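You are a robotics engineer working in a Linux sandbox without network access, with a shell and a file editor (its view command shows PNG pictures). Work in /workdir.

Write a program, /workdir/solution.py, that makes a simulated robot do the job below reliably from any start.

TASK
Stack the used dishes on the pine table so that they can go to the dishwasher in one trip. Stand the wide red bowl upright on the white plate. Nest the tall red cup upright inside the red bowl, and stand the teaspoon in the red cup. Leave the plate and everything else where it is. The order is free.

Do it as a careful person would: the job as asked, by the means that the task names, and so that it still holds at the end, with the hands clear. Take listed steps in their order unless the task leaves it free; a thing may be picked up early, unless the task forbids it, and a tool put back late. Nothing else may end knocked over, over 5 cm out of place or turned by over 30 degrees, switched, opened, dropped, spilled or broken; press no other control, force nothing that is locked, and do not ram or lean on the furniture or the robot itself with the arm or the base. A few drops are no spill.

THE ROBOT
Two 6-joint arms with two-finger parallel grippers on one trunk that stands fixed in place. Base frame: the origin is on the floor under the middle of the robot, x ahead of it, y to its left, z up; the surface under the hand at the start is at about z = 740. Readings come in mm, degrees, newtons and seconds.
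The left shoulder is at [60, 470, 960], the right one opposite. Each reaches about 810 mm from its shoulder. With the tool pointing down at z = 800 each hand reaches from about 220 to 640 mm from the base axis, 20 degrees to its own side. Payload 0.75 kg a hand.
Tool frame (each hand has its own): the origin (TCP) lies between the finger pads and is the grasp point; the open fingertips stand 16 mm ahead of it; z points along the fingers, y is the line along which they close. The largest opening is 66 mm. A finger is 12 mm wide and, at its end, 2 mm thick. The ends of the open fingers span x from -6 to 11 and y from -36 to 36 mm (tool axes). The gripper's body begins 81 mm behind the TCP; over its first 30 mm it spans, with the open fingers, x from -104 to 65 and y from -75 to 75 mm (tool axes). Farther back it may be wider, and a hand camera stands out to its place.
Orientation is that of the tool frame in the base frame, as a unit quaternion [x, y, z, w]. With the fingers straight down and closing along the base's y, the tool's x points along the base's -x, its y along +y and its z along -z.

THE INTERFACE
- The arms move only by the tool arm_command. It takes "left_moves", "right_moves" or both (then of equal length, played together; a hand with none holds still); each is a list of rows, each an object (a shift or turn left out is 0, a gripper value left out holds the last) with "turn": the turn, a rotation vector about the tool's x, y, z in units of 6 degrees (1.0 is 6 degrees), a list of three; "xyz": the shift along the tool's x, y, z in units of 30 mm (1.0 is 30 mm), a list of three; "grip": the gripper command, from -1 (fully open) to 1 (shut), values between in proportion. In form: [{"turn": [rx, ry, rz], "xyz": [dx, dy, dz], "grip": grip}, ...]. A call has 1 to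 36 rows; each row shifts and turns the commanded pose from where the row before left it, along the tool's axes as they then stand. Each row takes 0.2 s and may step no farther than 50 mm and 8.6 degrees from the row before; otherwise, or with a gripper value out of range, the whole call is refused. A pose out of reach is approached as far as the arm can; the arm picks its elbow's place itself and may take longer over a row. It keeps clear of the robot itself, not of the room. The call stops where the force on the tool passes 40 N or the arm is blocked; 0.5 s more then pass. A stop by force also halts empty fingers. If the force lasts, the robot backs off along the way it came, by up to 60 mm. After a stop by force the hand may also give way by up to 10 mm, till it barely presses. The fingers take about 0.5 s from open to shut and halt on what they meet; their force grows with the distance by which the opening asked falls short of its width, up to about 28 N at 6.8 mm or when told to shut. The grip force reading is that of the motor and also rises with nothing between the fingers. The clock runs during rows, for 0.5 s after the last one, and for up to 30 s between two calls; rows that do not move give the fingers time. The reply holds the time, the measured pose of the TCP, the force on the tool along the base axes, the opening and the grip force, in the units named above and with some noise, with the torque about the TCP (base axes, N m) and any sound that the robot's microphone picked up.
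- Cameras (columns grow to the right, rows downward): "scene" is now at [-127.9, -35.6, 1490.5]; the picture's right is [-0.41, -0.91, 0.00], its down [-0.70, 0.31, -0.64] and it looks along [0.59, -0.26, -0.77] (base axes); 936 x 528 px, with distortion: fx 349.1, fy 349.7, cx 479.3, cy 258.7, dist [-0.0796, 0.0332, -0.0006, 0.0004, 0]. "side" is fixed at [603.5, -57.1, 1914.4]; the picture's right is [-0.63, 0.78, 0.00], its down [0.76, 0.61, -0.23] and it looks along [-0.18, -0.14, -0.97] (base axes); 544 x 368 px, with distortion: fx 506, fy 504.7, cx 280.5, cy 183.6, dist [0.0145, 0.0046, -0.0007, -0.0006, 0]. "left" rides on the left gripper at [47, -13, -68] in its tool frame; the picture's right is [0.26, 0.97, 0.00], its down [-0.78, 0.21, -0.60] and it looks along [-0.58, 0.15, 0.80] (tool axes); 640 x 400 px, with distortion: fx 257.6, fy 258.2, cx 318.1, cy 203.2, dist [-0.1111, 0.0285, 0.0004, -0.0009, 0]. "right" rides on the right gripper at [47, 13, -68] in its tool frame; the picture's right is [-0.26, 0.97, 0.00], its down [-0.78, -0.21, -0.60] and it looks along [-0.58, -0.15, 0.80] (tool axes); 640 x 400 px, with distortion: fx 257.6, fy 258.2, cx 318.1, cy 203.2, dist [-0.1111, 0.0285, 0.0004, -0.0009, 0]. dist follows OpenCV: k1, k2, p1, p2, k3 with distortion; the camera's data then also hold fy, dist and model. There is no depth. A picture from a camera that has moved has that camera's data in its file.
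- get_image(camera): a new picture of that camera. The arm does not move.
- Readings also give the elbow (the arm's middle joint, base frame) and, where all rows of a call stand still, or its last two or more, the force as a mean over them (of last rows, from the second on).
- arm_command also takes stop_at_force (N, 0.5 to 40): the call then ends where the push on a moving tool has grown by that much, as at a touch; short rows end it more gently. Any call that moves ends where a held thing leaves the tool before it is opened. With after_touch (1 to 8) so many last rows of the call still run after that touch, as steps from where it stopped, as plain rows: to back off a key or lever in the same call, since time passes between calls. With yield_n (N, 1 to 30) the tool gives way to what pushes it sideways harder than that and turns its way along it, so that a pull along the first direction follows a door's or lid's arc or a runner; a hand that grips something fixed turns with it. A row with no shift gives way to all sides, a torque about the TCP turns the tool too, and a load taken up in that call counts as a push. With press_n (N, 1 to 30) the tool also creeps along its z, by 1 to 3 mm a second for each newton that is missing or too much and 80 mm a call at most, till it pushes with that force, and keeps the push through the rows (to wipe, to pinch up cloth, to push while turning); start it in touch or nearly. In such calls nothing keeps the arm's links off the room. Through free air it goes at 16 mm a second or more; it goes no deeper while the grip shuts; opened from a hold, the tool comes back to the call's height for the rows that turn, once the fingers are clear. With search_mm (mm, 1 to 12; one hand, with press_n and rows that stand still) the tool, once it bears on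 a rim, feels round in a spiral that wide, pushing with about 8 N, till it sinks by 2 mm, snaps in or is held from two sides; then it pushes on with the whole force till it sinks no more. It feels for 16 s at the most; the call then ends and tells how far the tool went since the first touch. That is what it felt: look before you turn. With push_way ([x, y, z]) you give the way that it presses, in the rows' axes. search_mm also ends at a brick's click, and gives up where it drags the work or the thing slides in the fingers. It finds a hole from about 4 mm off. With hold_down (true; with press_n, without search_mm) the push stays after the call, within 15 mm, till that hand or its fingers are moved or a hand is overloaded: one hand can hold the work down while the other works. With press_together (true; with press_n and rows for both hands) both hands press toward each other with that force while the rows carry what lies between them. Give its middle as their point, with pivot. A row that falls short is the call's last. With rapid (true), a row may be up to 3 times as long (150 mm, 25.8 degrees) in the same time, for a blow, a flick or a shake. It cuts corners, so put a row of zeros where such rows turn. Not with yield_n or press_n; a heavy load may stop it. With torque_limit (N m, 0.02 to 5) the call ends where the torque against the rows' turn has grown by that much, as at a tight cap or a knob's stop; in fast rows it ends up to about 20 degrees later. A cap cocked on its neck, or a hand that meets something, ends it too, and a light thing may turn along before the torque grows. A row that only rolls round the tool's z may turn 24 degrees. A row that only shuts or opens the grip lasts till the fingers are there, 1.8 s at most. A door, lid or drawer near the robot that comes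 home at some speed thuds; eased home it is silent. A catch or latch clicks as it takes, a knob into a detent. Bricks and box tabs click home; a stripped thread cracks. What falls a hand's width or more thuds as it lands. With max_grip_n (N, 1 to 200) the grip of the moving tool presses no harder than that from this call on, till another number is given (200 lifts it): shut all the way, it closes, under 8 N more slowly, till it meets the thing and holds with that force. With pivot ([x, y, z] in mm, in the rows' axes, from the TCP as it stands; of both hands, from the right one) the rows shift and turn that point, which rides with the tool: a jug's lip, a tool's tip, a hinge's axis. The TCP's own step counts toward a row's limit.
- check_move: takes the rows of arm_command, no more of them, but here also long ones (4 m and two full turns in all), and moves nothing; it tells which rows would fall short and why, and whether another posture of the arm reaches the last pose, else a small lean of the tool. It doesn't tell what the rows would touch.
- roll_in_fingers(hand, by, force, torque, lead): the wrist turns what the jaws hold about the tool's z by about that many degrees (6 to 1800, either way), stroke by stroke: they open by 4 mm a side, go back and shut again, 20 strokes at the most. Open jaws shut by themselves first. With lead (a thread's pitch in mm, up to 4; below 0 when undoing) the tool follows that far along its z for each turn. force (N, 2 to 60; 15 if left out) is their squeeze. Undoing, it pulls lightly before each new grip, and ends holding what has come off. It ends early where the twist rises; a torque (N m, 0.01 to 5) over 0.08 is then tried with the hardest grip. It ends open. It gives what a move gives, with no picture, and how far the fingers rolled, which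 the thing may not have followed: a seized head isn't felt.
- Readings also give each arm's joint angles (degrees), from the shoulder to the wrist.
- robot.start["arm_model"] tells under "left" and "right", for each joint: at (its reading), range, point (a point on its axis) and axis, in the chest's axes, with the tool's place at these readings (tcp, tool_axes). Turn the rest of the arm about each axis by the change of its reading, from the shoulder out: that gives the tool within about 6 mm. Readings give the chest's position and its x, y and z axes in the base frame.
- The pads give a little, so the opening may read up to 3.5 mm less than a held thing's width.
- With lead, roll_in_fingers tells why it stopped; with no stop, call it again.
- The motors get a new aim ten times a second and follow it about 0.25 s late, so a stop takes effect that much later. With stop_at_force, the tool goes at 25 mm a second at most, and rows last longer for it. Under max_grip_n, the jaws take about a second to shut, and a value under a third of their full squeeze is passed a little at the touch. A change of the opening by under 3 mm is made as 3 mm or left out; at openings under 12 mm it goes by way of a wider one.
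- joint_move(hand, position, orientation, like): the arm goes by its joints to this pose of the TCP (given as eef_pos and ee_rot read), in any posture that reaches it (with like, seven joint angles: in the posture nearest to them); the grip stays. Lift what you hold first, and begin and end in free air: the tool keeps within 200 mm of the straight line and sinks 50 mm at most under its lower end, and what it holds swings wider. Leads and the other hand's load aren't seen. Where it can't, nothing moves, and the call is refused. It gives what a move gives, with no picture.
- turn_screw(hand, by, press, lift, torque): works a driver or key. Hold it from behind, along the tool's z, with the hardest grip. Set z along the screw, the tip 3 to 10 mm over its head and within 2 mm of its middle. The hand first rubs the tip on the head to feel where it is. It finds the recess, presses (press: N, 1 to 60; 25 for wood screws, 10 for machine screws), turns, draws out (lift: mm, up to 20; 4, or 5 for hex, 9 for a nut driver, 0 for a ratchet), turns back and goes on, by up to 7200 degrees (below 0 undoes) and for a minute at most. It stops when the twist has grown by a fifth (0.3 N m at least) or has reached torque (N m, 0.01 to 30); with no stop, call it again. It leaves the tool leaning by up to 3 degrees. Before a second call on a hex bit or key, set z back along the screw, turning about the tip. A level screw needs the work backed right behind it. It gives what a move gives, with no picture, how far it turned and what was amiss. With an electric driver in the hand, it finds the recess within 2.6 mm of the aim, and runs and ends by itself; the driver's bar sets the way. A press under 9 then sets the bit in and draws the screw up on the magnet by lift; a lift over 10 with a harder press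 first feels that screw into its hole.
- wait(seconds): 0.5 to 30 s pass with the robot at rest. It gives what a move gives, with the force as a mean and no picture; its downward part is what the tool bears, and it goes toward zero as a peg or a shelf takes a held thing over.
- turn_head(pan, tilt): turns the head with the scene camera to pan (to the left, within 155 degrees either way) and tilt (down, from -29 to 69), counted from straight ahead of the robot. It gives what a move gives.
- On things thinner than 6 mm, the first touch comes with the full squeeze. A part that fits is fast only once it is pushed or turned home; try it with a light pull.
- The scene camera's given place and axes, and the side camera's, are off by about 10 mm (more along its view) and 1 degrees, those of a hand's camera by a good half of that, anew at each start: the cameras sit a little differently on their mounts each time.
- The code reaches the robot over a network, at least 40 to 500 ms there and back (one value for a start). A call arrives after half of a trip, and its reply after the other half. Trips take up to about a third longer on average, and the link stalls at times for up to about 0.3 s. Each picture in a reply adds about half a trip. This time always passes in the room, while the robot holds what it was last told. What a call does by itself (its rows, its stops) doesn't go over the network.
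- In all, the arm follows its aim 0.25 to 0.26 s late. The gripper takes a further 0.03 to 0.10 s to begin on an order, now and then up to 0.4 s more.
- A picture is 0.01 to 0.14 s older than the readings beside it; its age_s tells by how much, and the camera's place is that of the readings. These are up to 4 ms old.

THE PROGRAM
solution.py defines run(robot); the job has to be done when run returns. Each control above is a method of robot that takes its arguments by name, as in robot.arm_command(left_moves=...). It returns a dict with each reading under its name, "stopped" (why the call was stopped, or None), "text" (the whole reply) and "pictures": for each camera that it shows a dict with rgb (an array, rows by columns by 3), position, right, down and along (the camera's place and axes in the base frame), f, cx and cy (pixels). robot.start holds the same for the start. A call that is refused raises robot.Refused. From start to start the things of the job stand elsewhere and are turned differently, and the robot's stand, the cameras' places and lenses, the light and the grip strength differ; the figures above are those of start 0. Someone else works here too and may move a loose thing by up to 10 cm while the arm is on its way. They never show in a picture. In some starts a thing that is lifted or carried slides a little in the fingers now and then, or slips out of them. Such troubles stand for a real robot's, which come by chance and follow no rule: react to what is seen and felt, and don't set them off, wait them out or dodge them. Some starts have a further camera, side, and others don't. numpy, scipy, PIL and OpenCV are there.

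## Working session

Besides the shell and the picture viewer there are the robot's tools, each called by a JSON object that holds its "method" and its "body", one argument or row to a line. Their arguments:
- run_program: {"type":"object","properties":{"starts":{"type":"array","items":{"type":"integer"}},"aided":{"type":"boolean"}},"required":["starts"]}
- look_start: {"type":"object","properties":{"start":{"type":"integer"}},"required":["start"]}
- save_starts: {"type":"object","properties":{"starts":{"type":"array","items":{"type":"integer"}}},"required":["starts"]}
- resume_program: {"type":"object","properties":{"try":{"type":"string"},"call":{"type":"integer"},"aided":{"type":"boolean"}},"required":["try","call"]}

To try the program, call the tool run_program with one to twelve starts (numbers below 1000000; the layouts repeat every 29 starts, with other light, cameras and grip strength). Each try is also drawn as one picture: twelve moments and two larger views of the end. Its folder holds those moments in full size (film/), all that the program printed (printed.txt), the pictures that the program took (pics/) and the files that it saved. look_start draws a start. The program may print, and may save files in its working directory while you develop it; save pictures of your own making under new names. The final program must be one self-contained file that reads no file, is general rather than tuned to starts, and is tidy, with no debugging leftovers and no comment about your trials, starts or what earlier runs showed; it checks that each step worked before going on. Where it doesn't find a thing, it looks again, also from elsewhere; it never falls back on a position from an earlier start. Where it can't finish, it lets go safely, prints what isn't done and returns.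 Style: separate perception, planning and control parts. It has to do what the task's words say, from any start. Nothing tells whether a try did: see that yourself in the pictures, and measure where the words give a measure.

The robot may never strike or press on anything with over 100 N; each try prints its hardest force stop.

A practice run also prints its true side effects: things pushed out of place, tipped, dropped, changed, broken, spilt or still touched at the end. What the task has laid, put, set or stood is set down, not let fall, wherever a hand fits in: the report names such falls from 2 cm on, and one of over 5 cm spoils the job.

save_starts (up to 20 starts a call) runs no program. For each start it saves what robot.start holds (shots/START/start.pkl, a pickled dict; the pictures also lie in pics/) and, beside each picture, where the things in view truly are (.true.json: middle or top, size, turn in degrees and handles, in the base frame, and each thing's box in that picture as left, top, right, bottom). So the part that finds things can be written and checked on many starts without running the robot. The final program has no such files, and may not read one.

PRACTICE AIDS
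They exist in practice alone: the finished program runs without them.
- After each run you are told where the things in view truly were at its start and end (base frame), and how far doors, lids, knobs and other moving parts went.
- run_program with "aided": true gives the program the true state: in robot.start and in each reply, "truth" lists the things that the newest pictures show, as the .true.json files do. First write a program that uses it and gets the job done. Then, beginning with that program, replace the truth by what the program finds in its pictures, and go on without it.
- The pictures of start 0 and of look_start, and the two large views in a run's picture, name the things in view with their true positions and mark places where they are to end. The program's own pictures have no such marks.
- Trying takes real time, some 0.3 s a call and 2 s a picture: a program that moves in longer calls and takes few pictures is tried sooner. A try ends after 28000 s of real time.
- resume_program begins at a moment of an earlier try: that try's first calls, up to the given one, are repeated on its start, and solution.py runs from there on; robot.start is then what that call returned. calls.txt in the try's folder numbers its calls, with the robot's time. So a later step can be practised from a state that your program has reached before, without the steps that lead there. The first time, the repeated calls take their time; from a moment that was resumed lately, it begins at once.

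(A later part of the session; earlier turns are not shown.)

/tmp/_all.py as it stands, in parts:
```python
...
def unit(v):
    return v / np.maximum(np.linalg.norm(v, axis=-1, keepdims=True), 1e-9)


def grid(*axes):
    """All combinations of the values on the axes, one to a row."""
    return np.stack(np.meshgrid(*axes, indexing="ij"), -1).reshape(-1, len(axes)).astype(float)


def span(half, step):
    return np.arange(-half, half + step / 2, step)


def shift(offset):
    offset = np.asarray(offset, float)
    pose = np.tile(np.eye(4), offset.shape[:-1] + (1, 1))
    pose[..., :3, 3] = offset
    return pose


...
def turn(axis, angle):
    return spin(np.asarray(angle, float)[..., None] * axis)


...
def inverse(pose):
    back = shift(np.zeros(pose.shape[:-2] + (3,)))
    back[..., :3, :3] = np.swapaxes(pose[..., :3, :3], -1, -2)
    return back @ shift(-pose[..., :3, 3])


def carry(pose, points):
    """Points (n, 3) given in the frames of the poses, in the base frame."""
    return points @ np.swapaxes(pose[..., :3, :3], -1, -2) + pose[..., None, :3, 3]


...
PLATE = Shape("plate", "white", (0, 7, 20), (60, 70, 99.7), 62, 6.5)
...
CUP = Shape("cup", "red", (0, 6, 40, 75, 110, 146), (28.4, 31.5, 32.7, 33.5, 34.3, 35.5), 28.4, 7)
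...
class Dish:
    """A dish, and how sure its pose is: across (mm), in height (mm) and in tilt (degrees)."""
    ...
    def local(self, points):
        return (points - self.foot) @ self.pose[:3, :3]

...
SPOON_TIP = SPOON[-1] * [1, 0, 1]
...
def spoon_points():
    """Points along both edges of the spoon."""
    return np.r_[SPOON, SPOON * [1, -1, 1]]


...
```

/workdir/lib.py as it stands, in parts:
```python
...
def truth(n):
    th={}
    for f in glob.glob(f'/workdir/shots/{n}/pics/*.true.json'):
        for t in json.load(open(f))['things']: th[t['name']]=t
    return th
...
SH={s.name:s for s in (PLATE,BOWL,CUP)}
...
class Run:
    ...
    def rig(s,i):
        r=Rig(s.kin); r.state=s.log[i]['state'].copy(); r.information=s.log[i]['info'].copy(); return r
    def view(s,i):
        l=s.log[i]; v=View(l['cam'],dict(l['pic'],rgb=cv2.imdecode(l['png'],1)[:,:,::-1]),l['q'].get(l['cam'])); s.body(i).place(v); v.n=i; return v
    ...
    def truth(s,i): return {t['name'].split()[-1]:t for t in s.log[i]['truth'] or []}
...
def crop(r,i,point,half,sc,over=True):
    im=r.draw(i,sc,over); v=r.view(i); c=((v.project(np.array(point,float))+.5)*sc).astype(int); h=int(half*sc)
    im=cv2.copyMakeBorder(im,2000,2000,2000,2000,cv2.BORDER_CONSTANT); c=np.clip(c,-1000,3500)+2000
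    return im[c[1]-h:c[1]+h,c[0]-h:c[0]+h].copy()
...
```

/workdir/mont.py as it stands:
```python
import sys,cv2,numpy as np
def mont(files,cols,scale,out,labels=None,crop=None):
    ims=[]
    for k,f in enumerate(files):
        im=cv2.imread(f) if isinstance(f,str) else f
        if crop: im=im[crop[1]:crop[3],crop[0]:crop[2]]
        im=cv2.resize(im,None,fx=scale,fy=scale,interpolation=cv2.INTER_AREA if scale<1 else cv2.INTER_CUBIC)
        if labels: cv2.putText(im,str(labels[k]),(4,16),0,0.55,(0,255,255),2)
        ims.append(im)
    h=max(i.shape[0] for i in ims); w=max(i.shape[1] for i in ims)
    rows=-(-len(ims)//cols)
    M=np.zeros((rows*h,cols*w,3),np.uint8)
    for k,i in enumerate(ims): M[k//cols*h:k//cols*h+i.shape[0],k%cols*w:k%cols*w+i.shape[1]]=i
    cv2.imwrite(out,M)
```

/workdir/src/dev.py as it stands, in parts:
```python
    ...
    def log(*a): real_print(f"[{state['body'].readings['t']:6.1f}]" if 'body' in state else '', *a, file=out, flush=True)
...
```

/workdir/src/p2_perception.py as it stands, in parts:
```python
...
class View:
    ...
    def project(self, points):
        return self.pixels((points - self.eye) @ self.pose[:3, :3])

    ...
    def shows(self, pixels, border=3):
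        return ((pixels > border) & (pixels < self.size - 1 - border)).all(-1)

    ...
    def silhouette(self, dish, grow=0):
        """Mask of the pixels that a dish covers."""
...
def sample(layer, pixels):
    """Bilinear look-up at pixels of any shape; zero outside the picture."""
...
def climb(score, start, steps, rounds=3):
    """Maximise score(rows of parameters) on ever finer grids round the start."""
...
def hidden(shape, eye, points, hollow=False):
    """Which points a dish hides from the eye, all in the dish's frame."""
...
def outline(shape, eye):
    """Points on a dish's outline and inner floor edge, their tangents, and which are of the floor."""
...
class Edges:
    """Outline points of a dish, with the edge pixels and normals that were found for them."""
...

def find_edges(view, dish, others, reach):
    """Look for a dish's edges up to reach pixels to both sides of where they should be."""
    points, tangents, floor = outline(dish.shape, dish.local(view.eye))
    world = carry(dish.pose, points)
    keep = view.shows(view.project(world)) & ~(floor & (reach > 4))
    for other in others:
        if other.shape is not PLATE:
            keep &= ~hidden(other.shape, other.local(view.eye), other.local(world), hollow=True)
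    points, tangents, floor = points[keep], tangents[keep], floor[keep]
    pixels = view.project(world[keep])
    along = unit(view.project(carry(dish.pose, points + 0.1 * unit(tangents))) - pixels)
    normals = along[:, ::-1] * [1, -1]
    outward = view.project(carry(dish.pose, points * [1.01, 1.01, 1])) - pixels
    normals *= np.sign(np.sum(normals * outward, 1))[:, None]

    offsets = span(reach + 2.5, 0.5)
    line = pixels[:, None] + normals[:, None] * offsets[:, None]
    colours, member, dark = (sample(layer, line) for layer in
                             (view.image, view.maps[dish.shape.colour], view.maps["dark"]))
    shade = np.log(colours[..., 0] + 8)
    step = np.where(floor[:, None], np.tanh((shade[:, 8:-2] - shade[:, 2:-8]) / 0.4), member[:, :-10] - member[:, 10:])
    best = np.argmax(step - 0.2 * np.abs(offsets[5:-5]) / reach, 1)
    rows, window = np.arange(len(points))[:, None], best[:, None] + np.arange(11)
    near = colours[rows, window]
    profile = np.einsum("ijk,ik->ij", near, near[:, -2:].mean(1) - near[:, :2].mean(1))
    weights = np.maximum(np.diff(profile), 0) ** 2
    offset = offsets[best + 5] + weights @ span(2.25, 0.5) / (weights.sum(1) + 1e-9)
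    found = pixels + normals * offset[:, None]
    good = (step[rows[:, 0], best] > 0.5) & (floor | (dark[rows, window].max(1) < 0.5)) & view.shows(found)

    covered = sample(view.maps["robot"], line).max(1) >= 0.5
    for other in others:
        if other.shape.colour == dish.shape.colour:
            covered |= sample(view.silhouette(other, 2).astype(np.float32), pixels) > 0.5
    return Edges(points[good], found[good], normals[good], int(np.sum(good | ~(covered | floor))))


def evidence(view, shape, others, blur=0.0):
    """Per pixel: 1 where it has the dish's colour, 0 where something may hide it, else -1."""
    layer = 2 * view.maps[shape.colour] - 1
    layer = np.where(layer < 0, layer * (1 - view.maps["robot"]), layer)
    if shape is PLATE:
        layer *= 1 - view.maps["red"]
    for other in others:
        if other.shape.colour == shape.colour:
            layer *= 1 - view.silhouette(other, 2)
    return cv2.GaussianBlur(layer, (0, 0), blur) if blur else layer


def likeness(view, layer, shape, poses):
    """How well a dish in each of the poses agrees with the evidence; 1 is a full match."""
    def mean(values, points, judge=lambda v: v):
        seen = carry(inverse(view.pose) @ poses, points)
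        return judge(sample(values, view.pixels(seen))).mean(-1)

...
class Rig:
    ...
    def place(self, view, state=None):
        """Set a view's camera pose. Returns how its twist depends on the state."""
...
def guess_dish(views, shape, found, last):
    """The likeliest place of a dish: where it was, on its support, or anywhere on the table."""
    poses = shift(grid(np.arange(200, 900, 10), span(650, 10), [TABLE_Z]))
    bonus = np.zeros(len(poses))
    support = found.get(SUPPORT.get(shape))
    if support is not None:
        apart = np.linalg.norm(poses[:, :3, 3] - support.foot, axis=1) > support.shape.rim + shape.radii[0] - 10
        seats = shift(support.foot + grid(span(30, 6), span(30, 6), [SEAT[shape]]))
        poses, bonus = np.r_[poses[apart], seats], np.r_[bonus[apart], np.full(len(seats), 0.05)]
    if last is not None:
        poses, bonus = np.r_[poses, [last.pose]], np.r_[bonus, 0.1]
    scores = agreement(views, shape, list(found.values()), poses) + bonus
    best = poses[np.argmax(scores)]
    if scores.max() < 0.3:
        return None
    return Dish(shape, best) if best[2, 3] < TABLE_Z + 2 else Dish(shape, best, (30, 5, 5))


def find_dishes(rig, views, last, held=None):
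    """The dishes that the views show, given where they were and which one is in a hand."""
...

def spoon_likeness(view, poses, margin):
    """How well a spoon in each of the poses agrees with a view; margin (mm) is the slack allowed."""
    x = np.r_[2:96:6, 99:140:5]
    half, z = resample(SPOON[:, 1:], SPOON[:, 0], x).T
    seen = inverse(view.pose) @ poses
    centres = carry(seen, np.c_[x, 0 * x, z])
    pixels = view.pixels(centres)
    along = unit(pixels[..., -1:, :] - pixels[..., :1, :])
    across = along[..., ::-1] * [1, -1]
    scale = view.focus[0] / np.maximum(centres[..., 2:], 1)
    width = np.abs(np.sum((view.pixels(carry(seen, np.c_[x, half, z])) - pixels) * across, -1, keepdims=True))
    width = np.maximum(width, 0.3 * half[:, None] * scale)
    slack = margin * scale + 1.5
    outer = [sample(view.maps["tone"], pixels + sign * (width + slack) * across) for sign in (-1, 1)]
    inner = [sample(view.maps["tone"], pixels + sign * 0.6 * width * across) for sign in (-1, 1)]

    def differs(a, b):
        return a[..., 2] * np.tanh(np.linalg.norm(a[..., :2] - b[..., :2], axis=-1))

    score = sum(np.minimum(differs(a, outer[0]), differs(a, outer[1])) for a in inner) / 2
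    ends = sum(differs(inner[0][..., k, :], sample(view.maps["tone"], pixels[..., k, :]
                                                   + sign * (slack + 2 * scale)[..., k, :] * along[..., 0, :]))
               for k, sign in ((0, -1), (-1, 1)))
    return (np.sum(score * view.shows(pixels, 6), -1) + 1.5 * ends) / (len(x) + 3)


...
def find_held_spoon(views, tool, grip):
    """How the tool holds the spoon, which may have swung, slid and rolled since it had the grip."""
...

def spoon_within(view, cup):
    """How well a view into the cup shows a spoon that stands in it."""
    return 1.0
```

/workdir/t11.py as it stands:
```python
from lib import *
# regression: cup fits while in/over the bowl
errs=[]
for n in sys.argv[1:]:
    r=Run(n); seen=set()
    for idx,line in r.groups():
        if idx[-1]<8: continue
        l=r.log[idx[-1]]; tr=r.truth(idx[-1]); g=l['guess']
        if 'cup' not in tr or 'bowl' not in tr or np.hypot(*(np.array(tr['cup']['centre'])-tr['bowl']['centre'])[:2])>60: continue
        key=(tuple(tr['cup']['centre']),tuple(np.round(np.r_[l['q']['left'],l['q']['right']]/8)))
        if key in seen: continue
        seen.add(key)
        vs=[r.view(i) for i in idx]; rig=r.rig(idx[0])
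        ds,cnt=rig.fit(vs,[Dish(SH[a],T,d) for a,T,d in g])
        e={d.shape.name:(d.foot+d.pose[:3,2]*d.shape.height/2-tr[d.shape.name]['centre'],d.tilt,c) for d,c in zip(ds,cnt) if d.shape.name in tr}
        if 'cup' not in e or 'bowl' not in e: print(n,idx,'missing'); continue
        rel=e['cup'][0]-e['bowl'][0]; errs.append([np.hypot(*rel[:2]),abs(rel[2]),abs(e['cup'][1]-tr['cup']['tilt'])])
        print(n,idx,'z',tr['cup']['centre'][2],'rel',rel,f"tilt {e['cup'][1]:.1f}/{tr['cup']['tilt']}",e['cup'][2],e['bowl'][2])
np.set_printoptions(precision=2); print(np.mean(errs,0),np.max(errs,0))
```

```bash
cd /workdir; python3 - <<'E'
p='src/p2_perception.py'; s=open(p).read()
a=s.index('def find_edges'); b=s.index('def evidence')
s=s[:a]+'''def find_edges(view, dish, others, reach):
    """Look for a dish's edges up to reach pixels to both sides of where they should be.

    Most are steps in colour. The floor's edge, and edges in front of a dish of the same colour,
    are only steps in brightness, and are looked for once the dish is nearly in place.
    """
    points, tangents, floor = outline(dish.shape, dish.local(view.eye))
    world = carry(dish.pose, points)
    twins = np.zeros(view.image.shape[:2], np.float32)
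    keep = view.shows(view.project(world))
    for other in others:
        if other.shape is not PLATE:
            keep &= ~hidden(other.shape, other.local(view.eye), other.local(world), hollow=True)
        if other.shape.colour == dish.shape.colour:
            twins = np.maximum(twins, view.silhouette(other, 2))
    faint = floor | (sample(twins, view.project(world)) > 0.5)
    keep &= ~faint | (reach < 4)
    points, tangents, floor, faint = points[keep], tangents[keep], floor[keep], faint[keep]
    pixels = view.project(world[keep])
    along = unit(view.project(carry(dish.pose, points + 0.1 * unit(tangents))) - pixels)
    normals = along[:, ::-1] * [1, -1]
    outward = view.project(carry(dish.pose, points * [1.01, 1.01, 1])) - pixels
    normals *= np.sign(np.sum(normals * outward, 1))[:, None]

    offsets = span(reach + 2.5, 0.5)
    line = pixels[:, None] + normals[:, None] * offsets[:, None]
    colours, member, dark = (sample(layer, line) for layer in
                             (view.image, view.maps[dish.shape.colour], view.maps["dark"]))
    shade = np.log(colours[..., 0] + 8)
    brighter = np.tanh((shade[:, 8:-2] - shade[:, 2:-8]) / 0.4)
    step = np.select([floor[:, None], faint[:, None]],
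                     [brighter, np.abs(brighter) * member[:, 10:] * member[:, :-10]], member[:, :-10] - member[:, 10:])
    best = np.argmax(step - 0.2 * np.abs(offsets[5:-5]) / reach, 1)
    rows, window = np.arange(len(points))[:, None], best[:, None] + np.arange(11)
    near = colours[rows, window]
    profile = np.einsum("ijk,ik->ij", near, near[:, -2:].mean(1) - near[:, :2].mean(1))
    weights = np.maximum(np.diff(profile), 0) ** 2
    offset = offsets[best + 5] + weights @ span(2.25, 0.5) / (weights.sum(1) + 1e-9)
    found = pixels + normals * offset[:, None]
    good = (step[rows[:, 0], best] > 0.5) & view.shows(found)
    good &= faint | (dark[rows, window].max(1) < 0.5) & (sample(twins, found) < 0.5)
    clear = ~faint & (sample(view.maps["robot"], line).max(1) < 0.5)
    return Edges(points[good], found[good], normals[good], int(np.sum(good | clear)))


'''+s[b:]
open(p,'w').write(s)
E
python3 t11.py 013_start4 013_start6 013_start7
```

```text
013_start4 [36, 37, 38] z 942.0 rel [-0.8  1.   1.5] tilt 6.7/6 [222. 241.] [214. 272.]
013_start4 [39, 40, 41] z 943.0 rel [-1.6  0.6  1.1] tilt 1.6/2 [226. 236.] [230. 294.]
013_start4 [42, 43, 44] z 846.0 rel [-0.8  0.6  1.5] tilt 0.1/0 [241. 247.] [185. 251.]
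013_start4 [45, 46, 47] z 846.0 rel [ 0.1 -0.2  1. ] tilt 5.1/5 [237. 243.] [183. 252.]
013_start4 [48, 49, 50] z 845.0 rel [-0.3  1.   1. ] tilt 5.3/5 [235. 244.] [189. 252.]
013_start4 [86, 87, 88] z 939.0 rel [-1.1  1.3  1.1] tilt 1.1/1 [182. 196.] [253. 313.]
013_start4 [89, 90, 91] z 848.0 rel [-0.3  0.2  0.8] tilt 0.4/0 [215. 217.] [178. 246.]
013_start4 [92, 93, 94] z 841.0 rel [-1.1  0.3  0.5] tilt 0.5/0 [207. 211.] [174. 244.]
013_start4 [95, 96, 97] z 840.0 rel [-0.1 -0.1 -0.6] tilt 0.3/0 [304. 320.] [257. 309.]
013_start4 [100, 101, 102] z 840.0 rel [-0.2  0.2 -0.5] tilt 0.4/0 [300. 318.] [256. 307.]
013_start4 [105, 106, 107] z 840.0 rel [-0.6  0.2 -0.4] tilt 0.5/0 [234. 249.] [182. 239.]
013_start4 [108, 109, 110] z 840.0 rel [-0.6  0.8 -0.2] tilt 0.3/0 [236. 252.] [185. 235.]
013_start4 [111, 112, 113] missing
013_start4 [117, 118, 119] z 840.0 rel [-0.2  0.1 -0.6] tilt 0.3/0 [310. 320.] [252. 308.]
013_start4 [120, 121] missing
013_start4 [122, 123, 124] z 840.0 rel [-0.3  0.1 -0.4] tilt 0.4/0 [307. 319.] [256. 311.]
013_start4 [125, 126] missing
013_start6 [36, 37, 38] z 941.0 rel [-0.2  1.   1.3] tilt 1.2/1 [267. 286.] [225. 281.]
013_start6 [39, 40, 41] z 848.0 rel [0.2 1.2 0.4] tilt 0.4/0 [293. 302.] [178. 234.]
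013_start6 [42, 43, 44] z 841.0 rel [0.3 0.4 0.7] tilt 0.3/0 [295. 305.] [173. 233.]
013_start6 [45, 46, 47] z 840.0 rel [ 0.9 -0.2 -1.6] tilt 0.2/0 [281. 293.] [250. 307.]
013_start6 [50, 51, 52] z 840.0 rel [ 1.  -0.3 -1.8] tilt 0.2/0 [285. 296.] [243. 295.]
013_start6 [55, 56, 57] z 840.0 rel [-0.2  1.   0.1] tilt 0.1/0 [208. 219.] [179. 217.]
013_start6 [58, 59, 60] z 840.0 rel [0.1 0.7 0.2] tilt 0.5/0 [303. 313.] [244. 299.]
013_start6 [61, 62, 63] z 840.0 rel [-0.3  1.   0.4] tilt 0.3/0 [225. 240.] [208. 242.]
013_start6 [64, 65, 66] z 840.0 rel [ 0.8 -0.5  0. ] tilt 1.0/0 [158. 172.] [179. 208.]
013_start6 [67, 68, 69] z 840.0 rel [-0.1  0.3  0.2] tilt 0.3/0 [148. 152.] [160. 198.]
013_start6 [70, 71, 72] z 840.0 rel [ 1.  -0.3 -1.5] tilt 0.3/0 [283. 295.] [250. 304.]
013_start6 [73, 74] missing
013_start6 [75, 76, 77] z 840.0 rel [ 1.1 -0.3 -1.8] tilt 0.4/0 [288. 296.] [242. 296.]
013_start6 [80, 81, 82] z 840.0 rel [ 1.  -0.2 -1.7] tilt 0.3/0 [283. 294.] [239. 301.]
013_start6 [83, 84] missing
013_start7 [36, 37, 38] z 950.0 rel [-0.6  0.7  1.4] tilt 2.0/2 [226. 245.] [264. 327.]
013_start7 [39, 40, 41] z 847.0 rel [-0.4  0.2  0.8] tilt 0.1/0 [220. 227.] [190. 239.]
013_start7 [42, 43, 44] z 848.0 rel [-0.5  0.4  0.7] tilt 1.8/2 [225. 230.] [186. 243.]
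013_start7 [45, 46, 47] z 846.0 rel [-0.9  0.4  0.4] tilt 1.9/2 [215. 222.] [181. 241.]
013_start7 [48, 49, 50] z 843.0 rel [-0.   0.7  0.3] tilt 1.4/1 [211. 218.] [179. 235.]
013_start7 [51, 52, 53] z 839.0 rel [-0.9  0.4  0.4] tilt 0.9/1 [286. 310.] [252. 309.]
013_start7 [56, 57, 58] z 839.0 rel [-0.9  0.5  0.6] tilt 0.9/1 [290. 311.] [250. 300.]
013_start7 [59, 60] missing
013_start7 [61, 62, 63] z 839.0 rel [-1.   0.6  0.7] tilt 0.9/1 [284. 309.] [244. 299.]
013_start7 [64, 65] missing
013_start7 [71, 72, 73] z 839.0 rel [-1.   0.6  0.5] tilt 1.0/1 [287. 311.] [251. 304.]
[0.86 0.8  0.28] [1.72 1.76 1.  ]
```

```bash
cd /workdir; python3 - <<'E'
p='src/p2_perception.py'; s=open(p).read()
s=s.replace("poses, bonus = np.r_[poses, [last.pose]], np.r_[bonus, 0.1]","poses, bonus = np.r_[poses, [last.pose]], np.r_[bonus, 0.35]")
open(p,'w').write(s)
E
python3 -c "
from lib import *
r=Run('013_start6')
ims=[crop(r,i,[295,-205,990],h,250/h/1.0) for i,h in ((55,70),(56,125),(57,250),(61,70),(62,125),(63,250))]
ims=ims[:3]+[crop(r,74,[290,-200,900],125,2,False)]+ims[3:]+[crop(Run('013_start4'),121,[329,-161,900],125,2,False)]
mont(ims,4,.95,'v/a.png')"; grep -E "held|spoon \[" runs/013_start4/out.txt | cut -c1-250 | head
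```

```text
[ 337.1]    spoon ['s95', 'l96', 'r97'] 1.02 [322.6 164.8 747. ] yaw 133 z 742 err[-2.4  0.8  0. ] T(133.0, 0, [740.0, 754.0])
[ 346.5]    spoon ['l98'] 0.64 [321.1 166.3 747. ] yaw 133 z 742 err[-3.9  2.3  0. ] T(133.0, 0, [740.0, 754.0])
[ 350.4]    spoon ['l99'] 0.60 [321.6 166.3 747. ] yaw 133 z 742 err[-3.4  2.3  0. ] T(133.0, 0, [740.0, 754.0])
[ 379.4]    spoon ['s100', 'l101', 'r102'] 1.05 [366.2 117.3 747. ] yaw 40 z 742 err[-4.8  3.3  0. ] T(41.0, 5, [739.0, 755.0])
[ 391.2]    spoon ['r103'] 0.57 [361.2 110.8 747. ] yaw 40 z 742 err[-9.8 -3.2  0. ] T(41.0, 5, [739.0, 755.0])
[ 399.9]    spoon ['r104'] 0.51 [364.2 114.8 747. ] yaw 42 z 742 err[-6.8  0.8  0. ] T(41.0, 5, [739.0, 755.0])
[ 419.4]    held ['s105', 'l106', 'r107'] 0.91 [ 330.7 -168.7  999.8] yaw 145 z 931 err[-4.3  2.3  3.8] T(142.0, 78, [926.0, 1066.0]) change [0.  2.5 0.5] hold [20.6 -1.5  3.9]
[ 428.6]    held ['s108', 'l109', 'r110'] 0.94 [ 328.4 -163.7 1011.5] yaw 131 z 944 err[-5.6  3.3  2.5] T(133.0, 74, [940.0, 1078.0]) change [-0.  -0.5 -0.5] hold [21.  -1.5  3.1]
```

View /workdir/v/a.png

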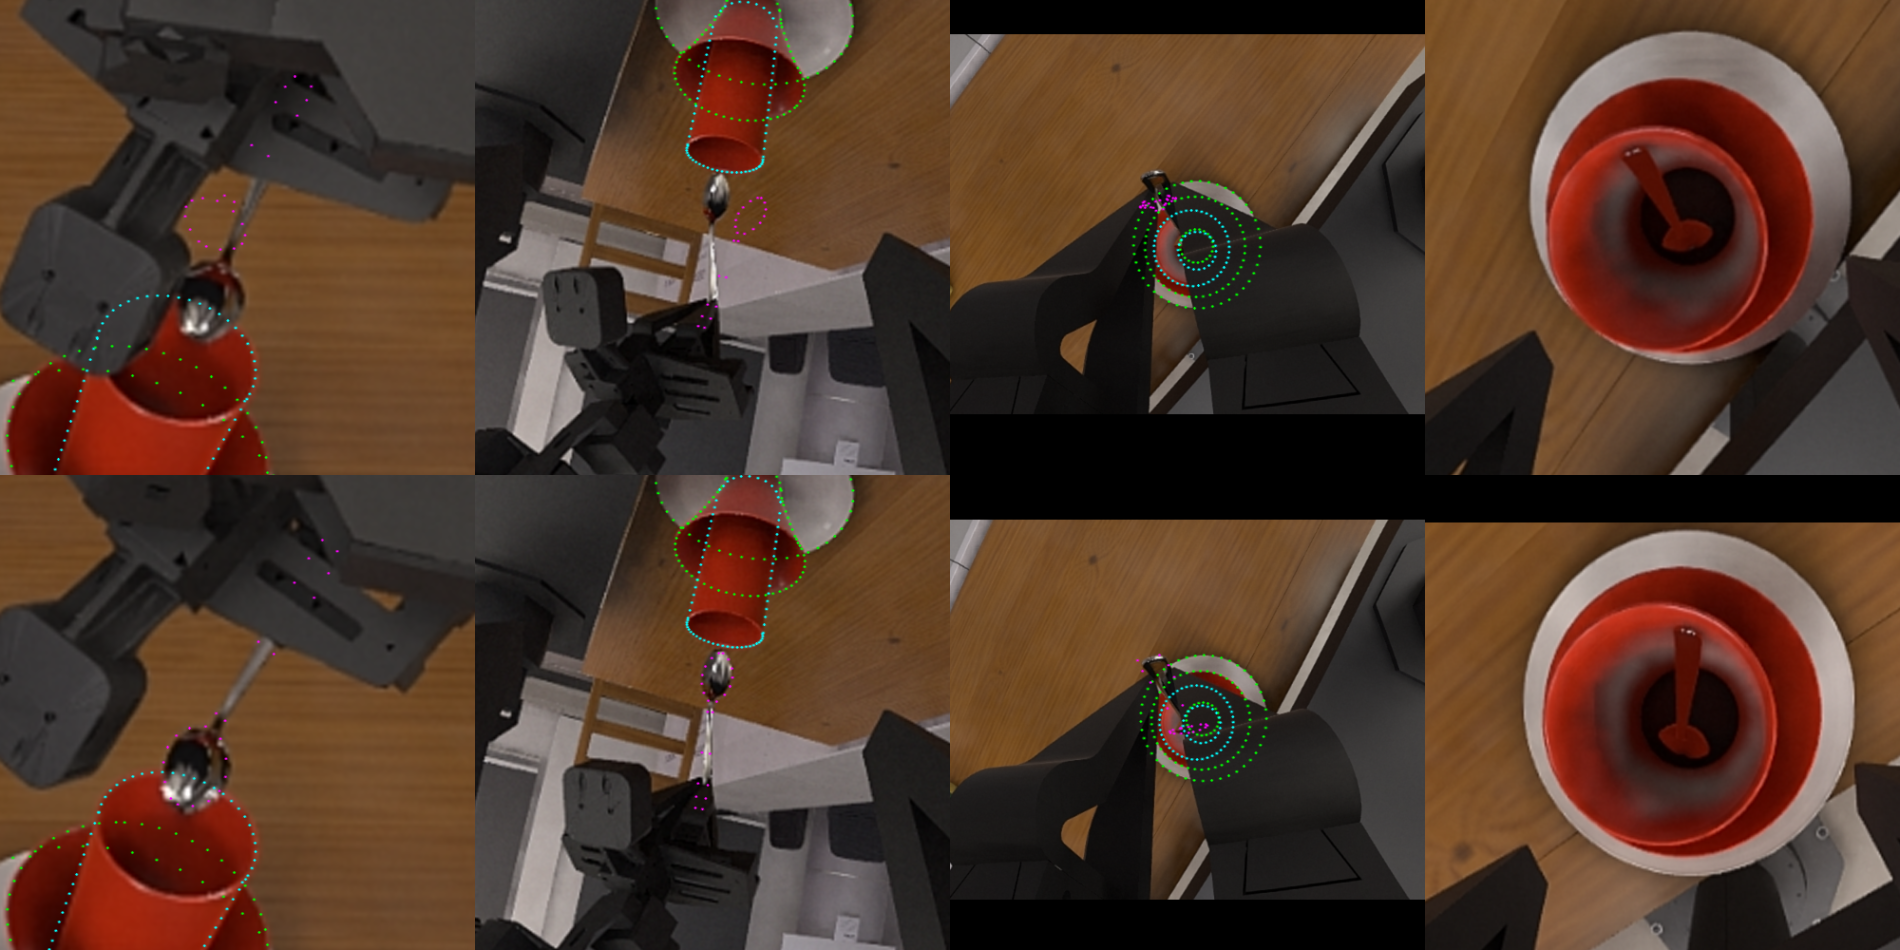

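```bash
cd /workdir; python3 - <<'E'
p='src/p2_perception.py'; s=open(p).read()
s=s.replace('''def spoon_likeness(view, poses, margin):
    """How well a spoon in each of the poses agrees with a view; margin (mm) is the slack allowed."""''','''def spoon_likeness(view, poses, margin, grey=True):
    """How well a spoon in each of the poses agrees with a view; margin (mm) is the slack allowed."""''')
s=s.replace("        return a[..., 2] * np.tanh(","        return (a[..., 2] if grey else 1) * np.tanh(")
a=s.index('def spoon_within')
s=s[:a]+'''def spoon_within(view, cup):
    """The likeliest pose of a spoon that leans in the cup, where it mirrors the red, and its likeness."""
    def leaning(rows, roll):
        heading, offset, swerve, slant = rows.T
        return cup.pose @ turn(Z, heading) @ shift(CUP.floor_height * Z - offset[:, None] * X) @ turn(Z, swerve) \\
            @ turn(Y, 90 + slant) @ turn(X, roll) @ shift(-SPOON_TIP)

    best = None, 0.0
    trials = grid(np.arange(0, 360, 5), [8, 15, 22], span(20, 10), [14, 17, 20, 23])
    for roll in range(0, 360, 45):
        start = trials[np.argmax(spoon_likeness(view, leaning(trials, roll), 3.0, grey=False))]
        row, score = climb(lambda rows: spoon_likeness(view, leaning(rows, roll), 1.5, grey=False), start, [2, 2, 3, 1], 2)
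        best = max(best, (leaning(row[None], roll)[0], score), key=lambda found: found[1])
    return best


'''
open(p,'w').write(s)
E
cat > t12.py <<'E'
from lib import *
ims=[]
for n,idx in (('013_start6',[73,74]),('013_start6',[83,84]),('013_start4',[120,121]),('013_start4',[125,126]),('013_start7',[59,60]),('013_start7',[64,65])):
    r=Run(n); vs=[r.view(i) for i in idx]; rig=r.rig(idx[0])
    last={SH[a]:Dish(SH[a],T,(30,5,5) if a!='plate' else (30,.3,.1)) for a,T in r.log[idx[0]-1]['dishes']}
    f=find_dishes(rig,vs,last); print([ (s.name,d.foot,round(d.tilt,1)) for s,d in f.items()])
    t0=time.time(); P,sc=spoon_within(vs[1],f[CUP]); print(n,idx,sc,time.time()-t0)
    r.log[idx[1]].update(pose=vs[1].pose,spoon=P,dishes=[(s.name,d.pose) for s,d in f.items()]); ims.append(crop(r,idx[1],f[CUP].foot+100*Z,80,3))
mont(ims,3,1,'v/a.png')
for n,idx in (('013_start6',[55,56]),('013_start6',[58,59]),('013_start6',[61,62]),('013_start4',[105,106])):
    r=Run(n); vs=[r.view(i) for i in idx]
    for v in vs: v.pose=r.log[v.n]['pose']
    l=r.log[idx[0]]; t0=time.time(); g,sc=find_held_spoon(vs,l['tool'],l['grip']); P=l['tool']@inverse(g); t=r.truth(idx[1])['teaspoon']
    print(n,idx,round(sc,2),carry(P,np.array([[70,0,7.]]))[0]-t['centre'],carry(P,spoon_points())[:,2].min()-t['foot_top_z'][0],time.time()-t0)
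E
python3 t12.py
```

```text
[('plate', array([ 293.5, -200. ,  740.4]), np.float64(0.2)), ('bowl', array([ 290.5, -199.3,  746.3]), np.float64(0.9)), ('cup', array([ 291.4, -198.4,  767. ]), np.float64(0.9))]
013_start6 [73, 74] 0.6727878 0.368483304977417
[('plate', array([ 293.4, -199.9,  740.1]), np.float64(0.0)), ('bowl', array([ 290.4, -199.4,  746.1]), np.float64(1.0)), ('cup', array([ 291.5, -198.4,  766.7]), np.float64(1.0))]
013_start6 [83, 84] 0.6821521 0.3767423629760742
[('plate', array([ 327.4, -156.7,  740.7]), np.float64(0.4)), ('bowl', array([ 323.9, -159. ,  747.3]), np.float64(1.0)), ('cup', array([ 325.5, -158.9,  767.2]), np.float64(0.7))]
013_start4 [120, 121] 0.6762032 0.39647507667541504
[('plate', array([ 327.4, -156.5,  740.6]), np.float64(0.4)), ('bowl', array([ 323.7, -159.9,  747.1]), np.float64(1.5)), ('cup', array([ 325.7, -158.8,  768.1]), np.float64(0.8))]
013_start4 [125, 126] 0.6707412 0.35672998428344727
[('plate', array([ 326.8, -143.3,  740.4]), np.float64(0.3)), ('bowl', array([ 327. , -152.4,  746.3]), np.float64(1.3)), ('cup', array([ 328.7, -151.7,  768. ]), np.float64(1.4))]
013_start7 [59, 60] 0.27103698 0.3864929676055908
[('plate', array([ 326.7, -143.1,  740.5]), np.float64(0.3)), ('bowl', array([ 327.6, -152.6,  746. ]), np.float64(1.1)), ('cup', array([ 328.5, -151.6,  767.7]), np.float64(1.3))]
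013_start7 [64, 65] 0.29258806 0.3275325298309326
013_start6 [55, 56] 0.72 [4.3 1.5 1.3] 1.8004560747173173 1.2090611457824707
013_start6 [58, 59] 1.14 [6.  1.3 3.8] 10.815433747859856 1.1999895572662354
013_start6 [61, 62] 0.78 [5.  3.7 2.5] 3.541484065749273 1.1974003314971924
013_start4 [105, 106] 0.61 [-4.8  3.9  4.3] 5.498445257787466 1.3024120330810547
```

View /workdir/v/a.png

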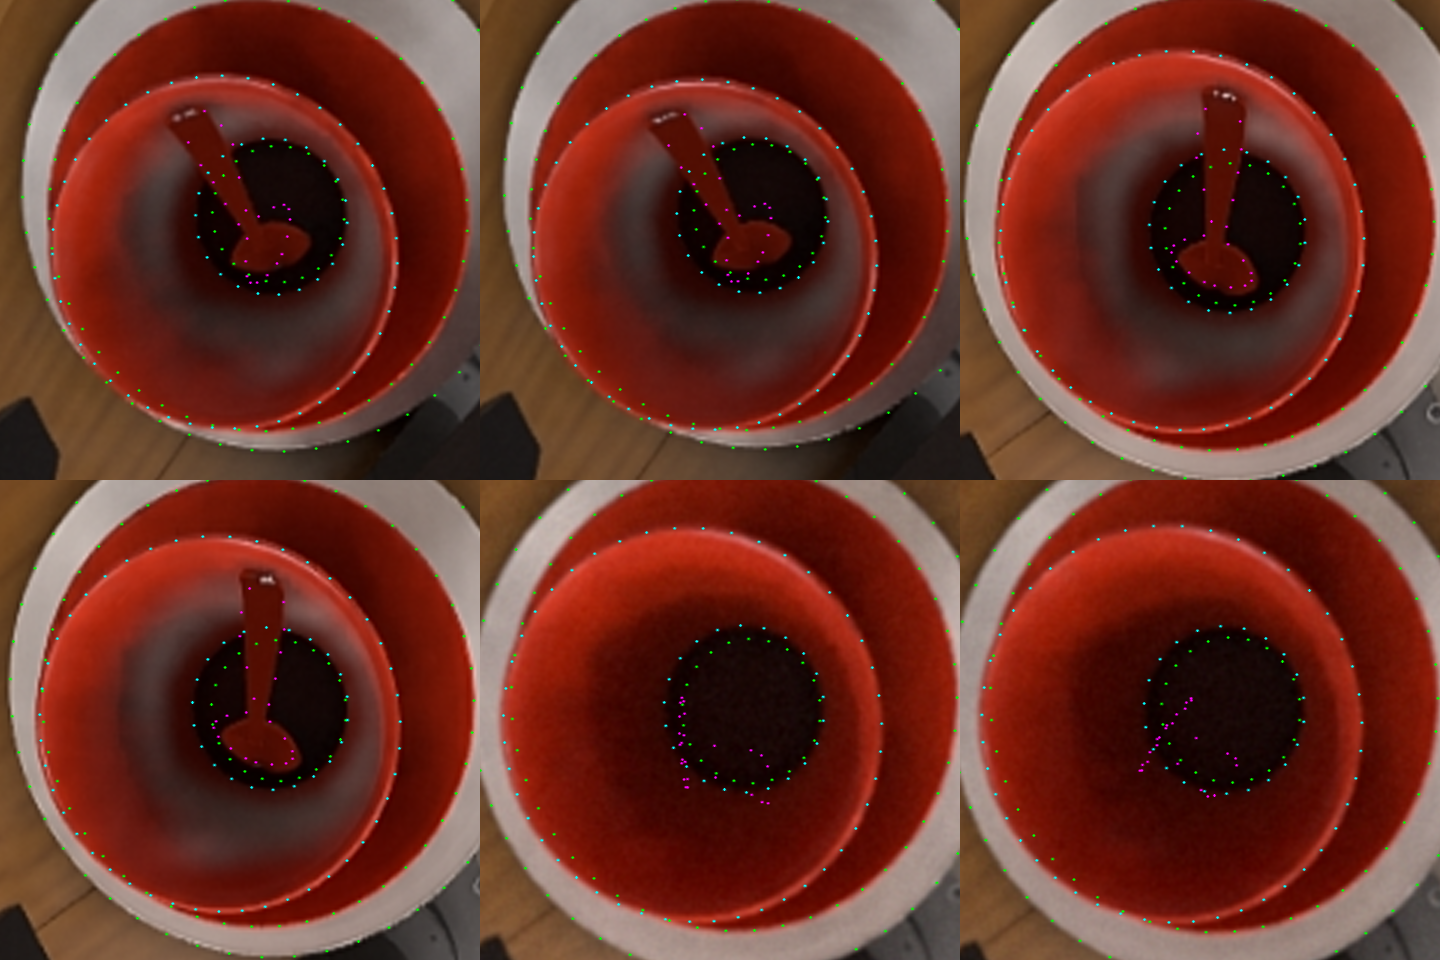

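```bash
cd /workdir; sed -n '/take_dish cup/,/carry_dish/p' runs/013_start4/out.txt | cut -c1-200 | head -18; grep -h "grip 0" runs/013*/out.txt runs/009*/out.txt; python3 -c "
from lib import *
r=Run('013_start4')
ims=[crop(r,i,[629,-206,860],h,250/h/1.0) for i,h in ((31,50),(32,250),(33,50),(35,250))]
r=Run('013_start6')
ims+=[crop(r,i,[485,-192,860],h,250/h/1.0) for i,h in ((31,50),(32,250),(33,50),(35,250))]
mont(ims,4,.95,'v/a.png')"
```

```text
[ 106.9] take_dish cup
[ 111.1]       r pace36 at [ 606.1 -241.4  934.1] off [-3.5 -2.8  2.4] 1.2deg F [-15.8, -8.7, 0.1] w 66.0
[ 111.1]    fit ['s29', 'r30'] L  | plate [ 330.  -154.8  740. ] t0.2 82/87 err[-1.1  4.3 -0. ] T0 | bowl [ 327.8 -153.3  749.4] t0.4 139/155 err[-3.2  5.   2.9] T0 | cup [ 627.9 -202.7  740. ] t0.3 2
[ 114.5]    right grip 36.0 -> 36.0 0.0 [ 607.6 -238.4  933.9]
[ 115.7]       r pace10 at [ 607.1 -238.7  932.8] off [-0.9 -1.1  0.8] 0.4deg F [-7.1, -5.2, -0.1] w 36.0
[ 117.8]       r pace10 at [ 620.7 -235.   876.4] off [-3.1  1.   2.3] 0.6deg F [-13.5, -6.6, 1.9] w 36.0
[ 119.0]       r pace10 at [ 623.2 -236.9  873.4] off [-0.7 -0.9 -0.7] 0.2deg F [-15.4, -7.8, 2.7] w 36.0
[ 119.0]    fit ['s31', 'r32'] L  | plate [ 328.4 -155.3  740. ] t0.2 61/66 err[-2.6  3.7  0. ] T0 | bowl [ 326.5 -153.8  749.2] t0.4 138/151 err[-4.4  4.5  2.7] T0 | cup [ 627.4 -204.3  740.1] t0.4 2
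[ 122.6]    right grip 0 -> 6.3 33.0 [ 624.3 -236.3  873.2]
[ 124.0]       r pace10 at [ 621.8 -237.   876. ] off [ -2.6  -0.6 -17.2] 1.6deg F [-6.8, -2.7, -6.2] w 5.5
[ 125.3]       r pace10 at [ 622.8 -237.9  878.1] off [ -1.5  -1.6 -15. ] 1.6deg F [1.8, -0.3, -8.8] w 5.5
[ 126.9]       r pace10 at [ 625.6 -236.2  894. ] off [1.3 0.1 0.8] 0.2deg F [13.5, 7.8, -5.7] w 5.5
[ 126.9] seat_dish cup
[ 126.9]    fit ['s33', 'l34', 'r35'] L  | cup [ 642.  -197.5  766.6] t9.2 291/321 err[-3.5  1.3  0.7] T9 | plate [ 327.9 -156.3  740.1] t0.2 92/112 err[-3.1  2.7  0.1] T0 | bowl [ 328.3 -155.2  746.6
[ 126.9] carry_dish
[ 276.6] take_dish cup
[ 279.7]       r pace36 at [ 459.5 -174.6  932. ] off [-3.3 -3.3 -4.4] 1.4deg F [-13.8, -10.4, -0.8] w 65.8
[ 279.7]    fit ['s79', 'r80'] L  | plate [ 327.3 -155.8  740.4] t0.4 108/114 err[-3.7  3.3  0.4] T0 | bowl [ 324.8 -157.8  745.7] t0.2 193/219 err[-3.1  3.3 -0.8] T0 | cup [ 496.1 -156.8  740.5] t0.3
[  55.6]    left grip 0 -> 1.9 32.7 [478.3 164.9 819.4]
[ 122.6]    right grip 0 -> 6.3 33.0 [ 624.3 -236.3  873.2]
[ 232.8]    right grip 0 -> 1.9 33.0 [ 349.6 -231.2  824. ]
[ 294.9]    right grip 0 -> 3.2 33.4 [ 464.6 -169.3  875.9]
[ 357.3]    left grip 0 -> 4.8 32.9 [323.2 167.1 756.7]
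[ 408.1]    right grip 0 -> 8.0 32.9 [326.1  78.5 756.1]
[  52.6]    left grip 0 -> 2.0 32.9 [527.3 109.  819.1]
[ 109.1]    right grip 0 -> 2.0 32.8 [ 502.4 -219.8  873.9]
[ 164.5]    left grip 0 -> 4.8 33.4 [283.1 184.5 757.9]
[ 211.3]    right grip 0 -> 8.2 33.1 [322.6  32.  757.8]
[  53.8]    right grip 0 -> 3.0 33.5 [547.9 -58.7 816.5]
[ 106.6]    right grip 0 -> 2.1 32.9 [ 489.5 -377.4  874.1]
[  44.4]    right grip 0 -> 3.4 27.8 [ 533.8 -156.9  818.9]
[  94.6]    right grip 0 -> 3.4 28.2 [ 560.9 -306.4  873.8]
[  51.9]    left grip 0 -> 3.0 26.2 [600.6 262.7 819. ]
[ 111.7]    right grip 0 -> 5.0 25.9 [ 451.9 -164.2  875.3]
[  46.2]    right grip 0 -> 2.0 33.1 [ 537.  -102.5  817.2]
[  98.6]    right grip 0 -> 3.2 32.6 [ 473.3 -259.4  875.8]
```

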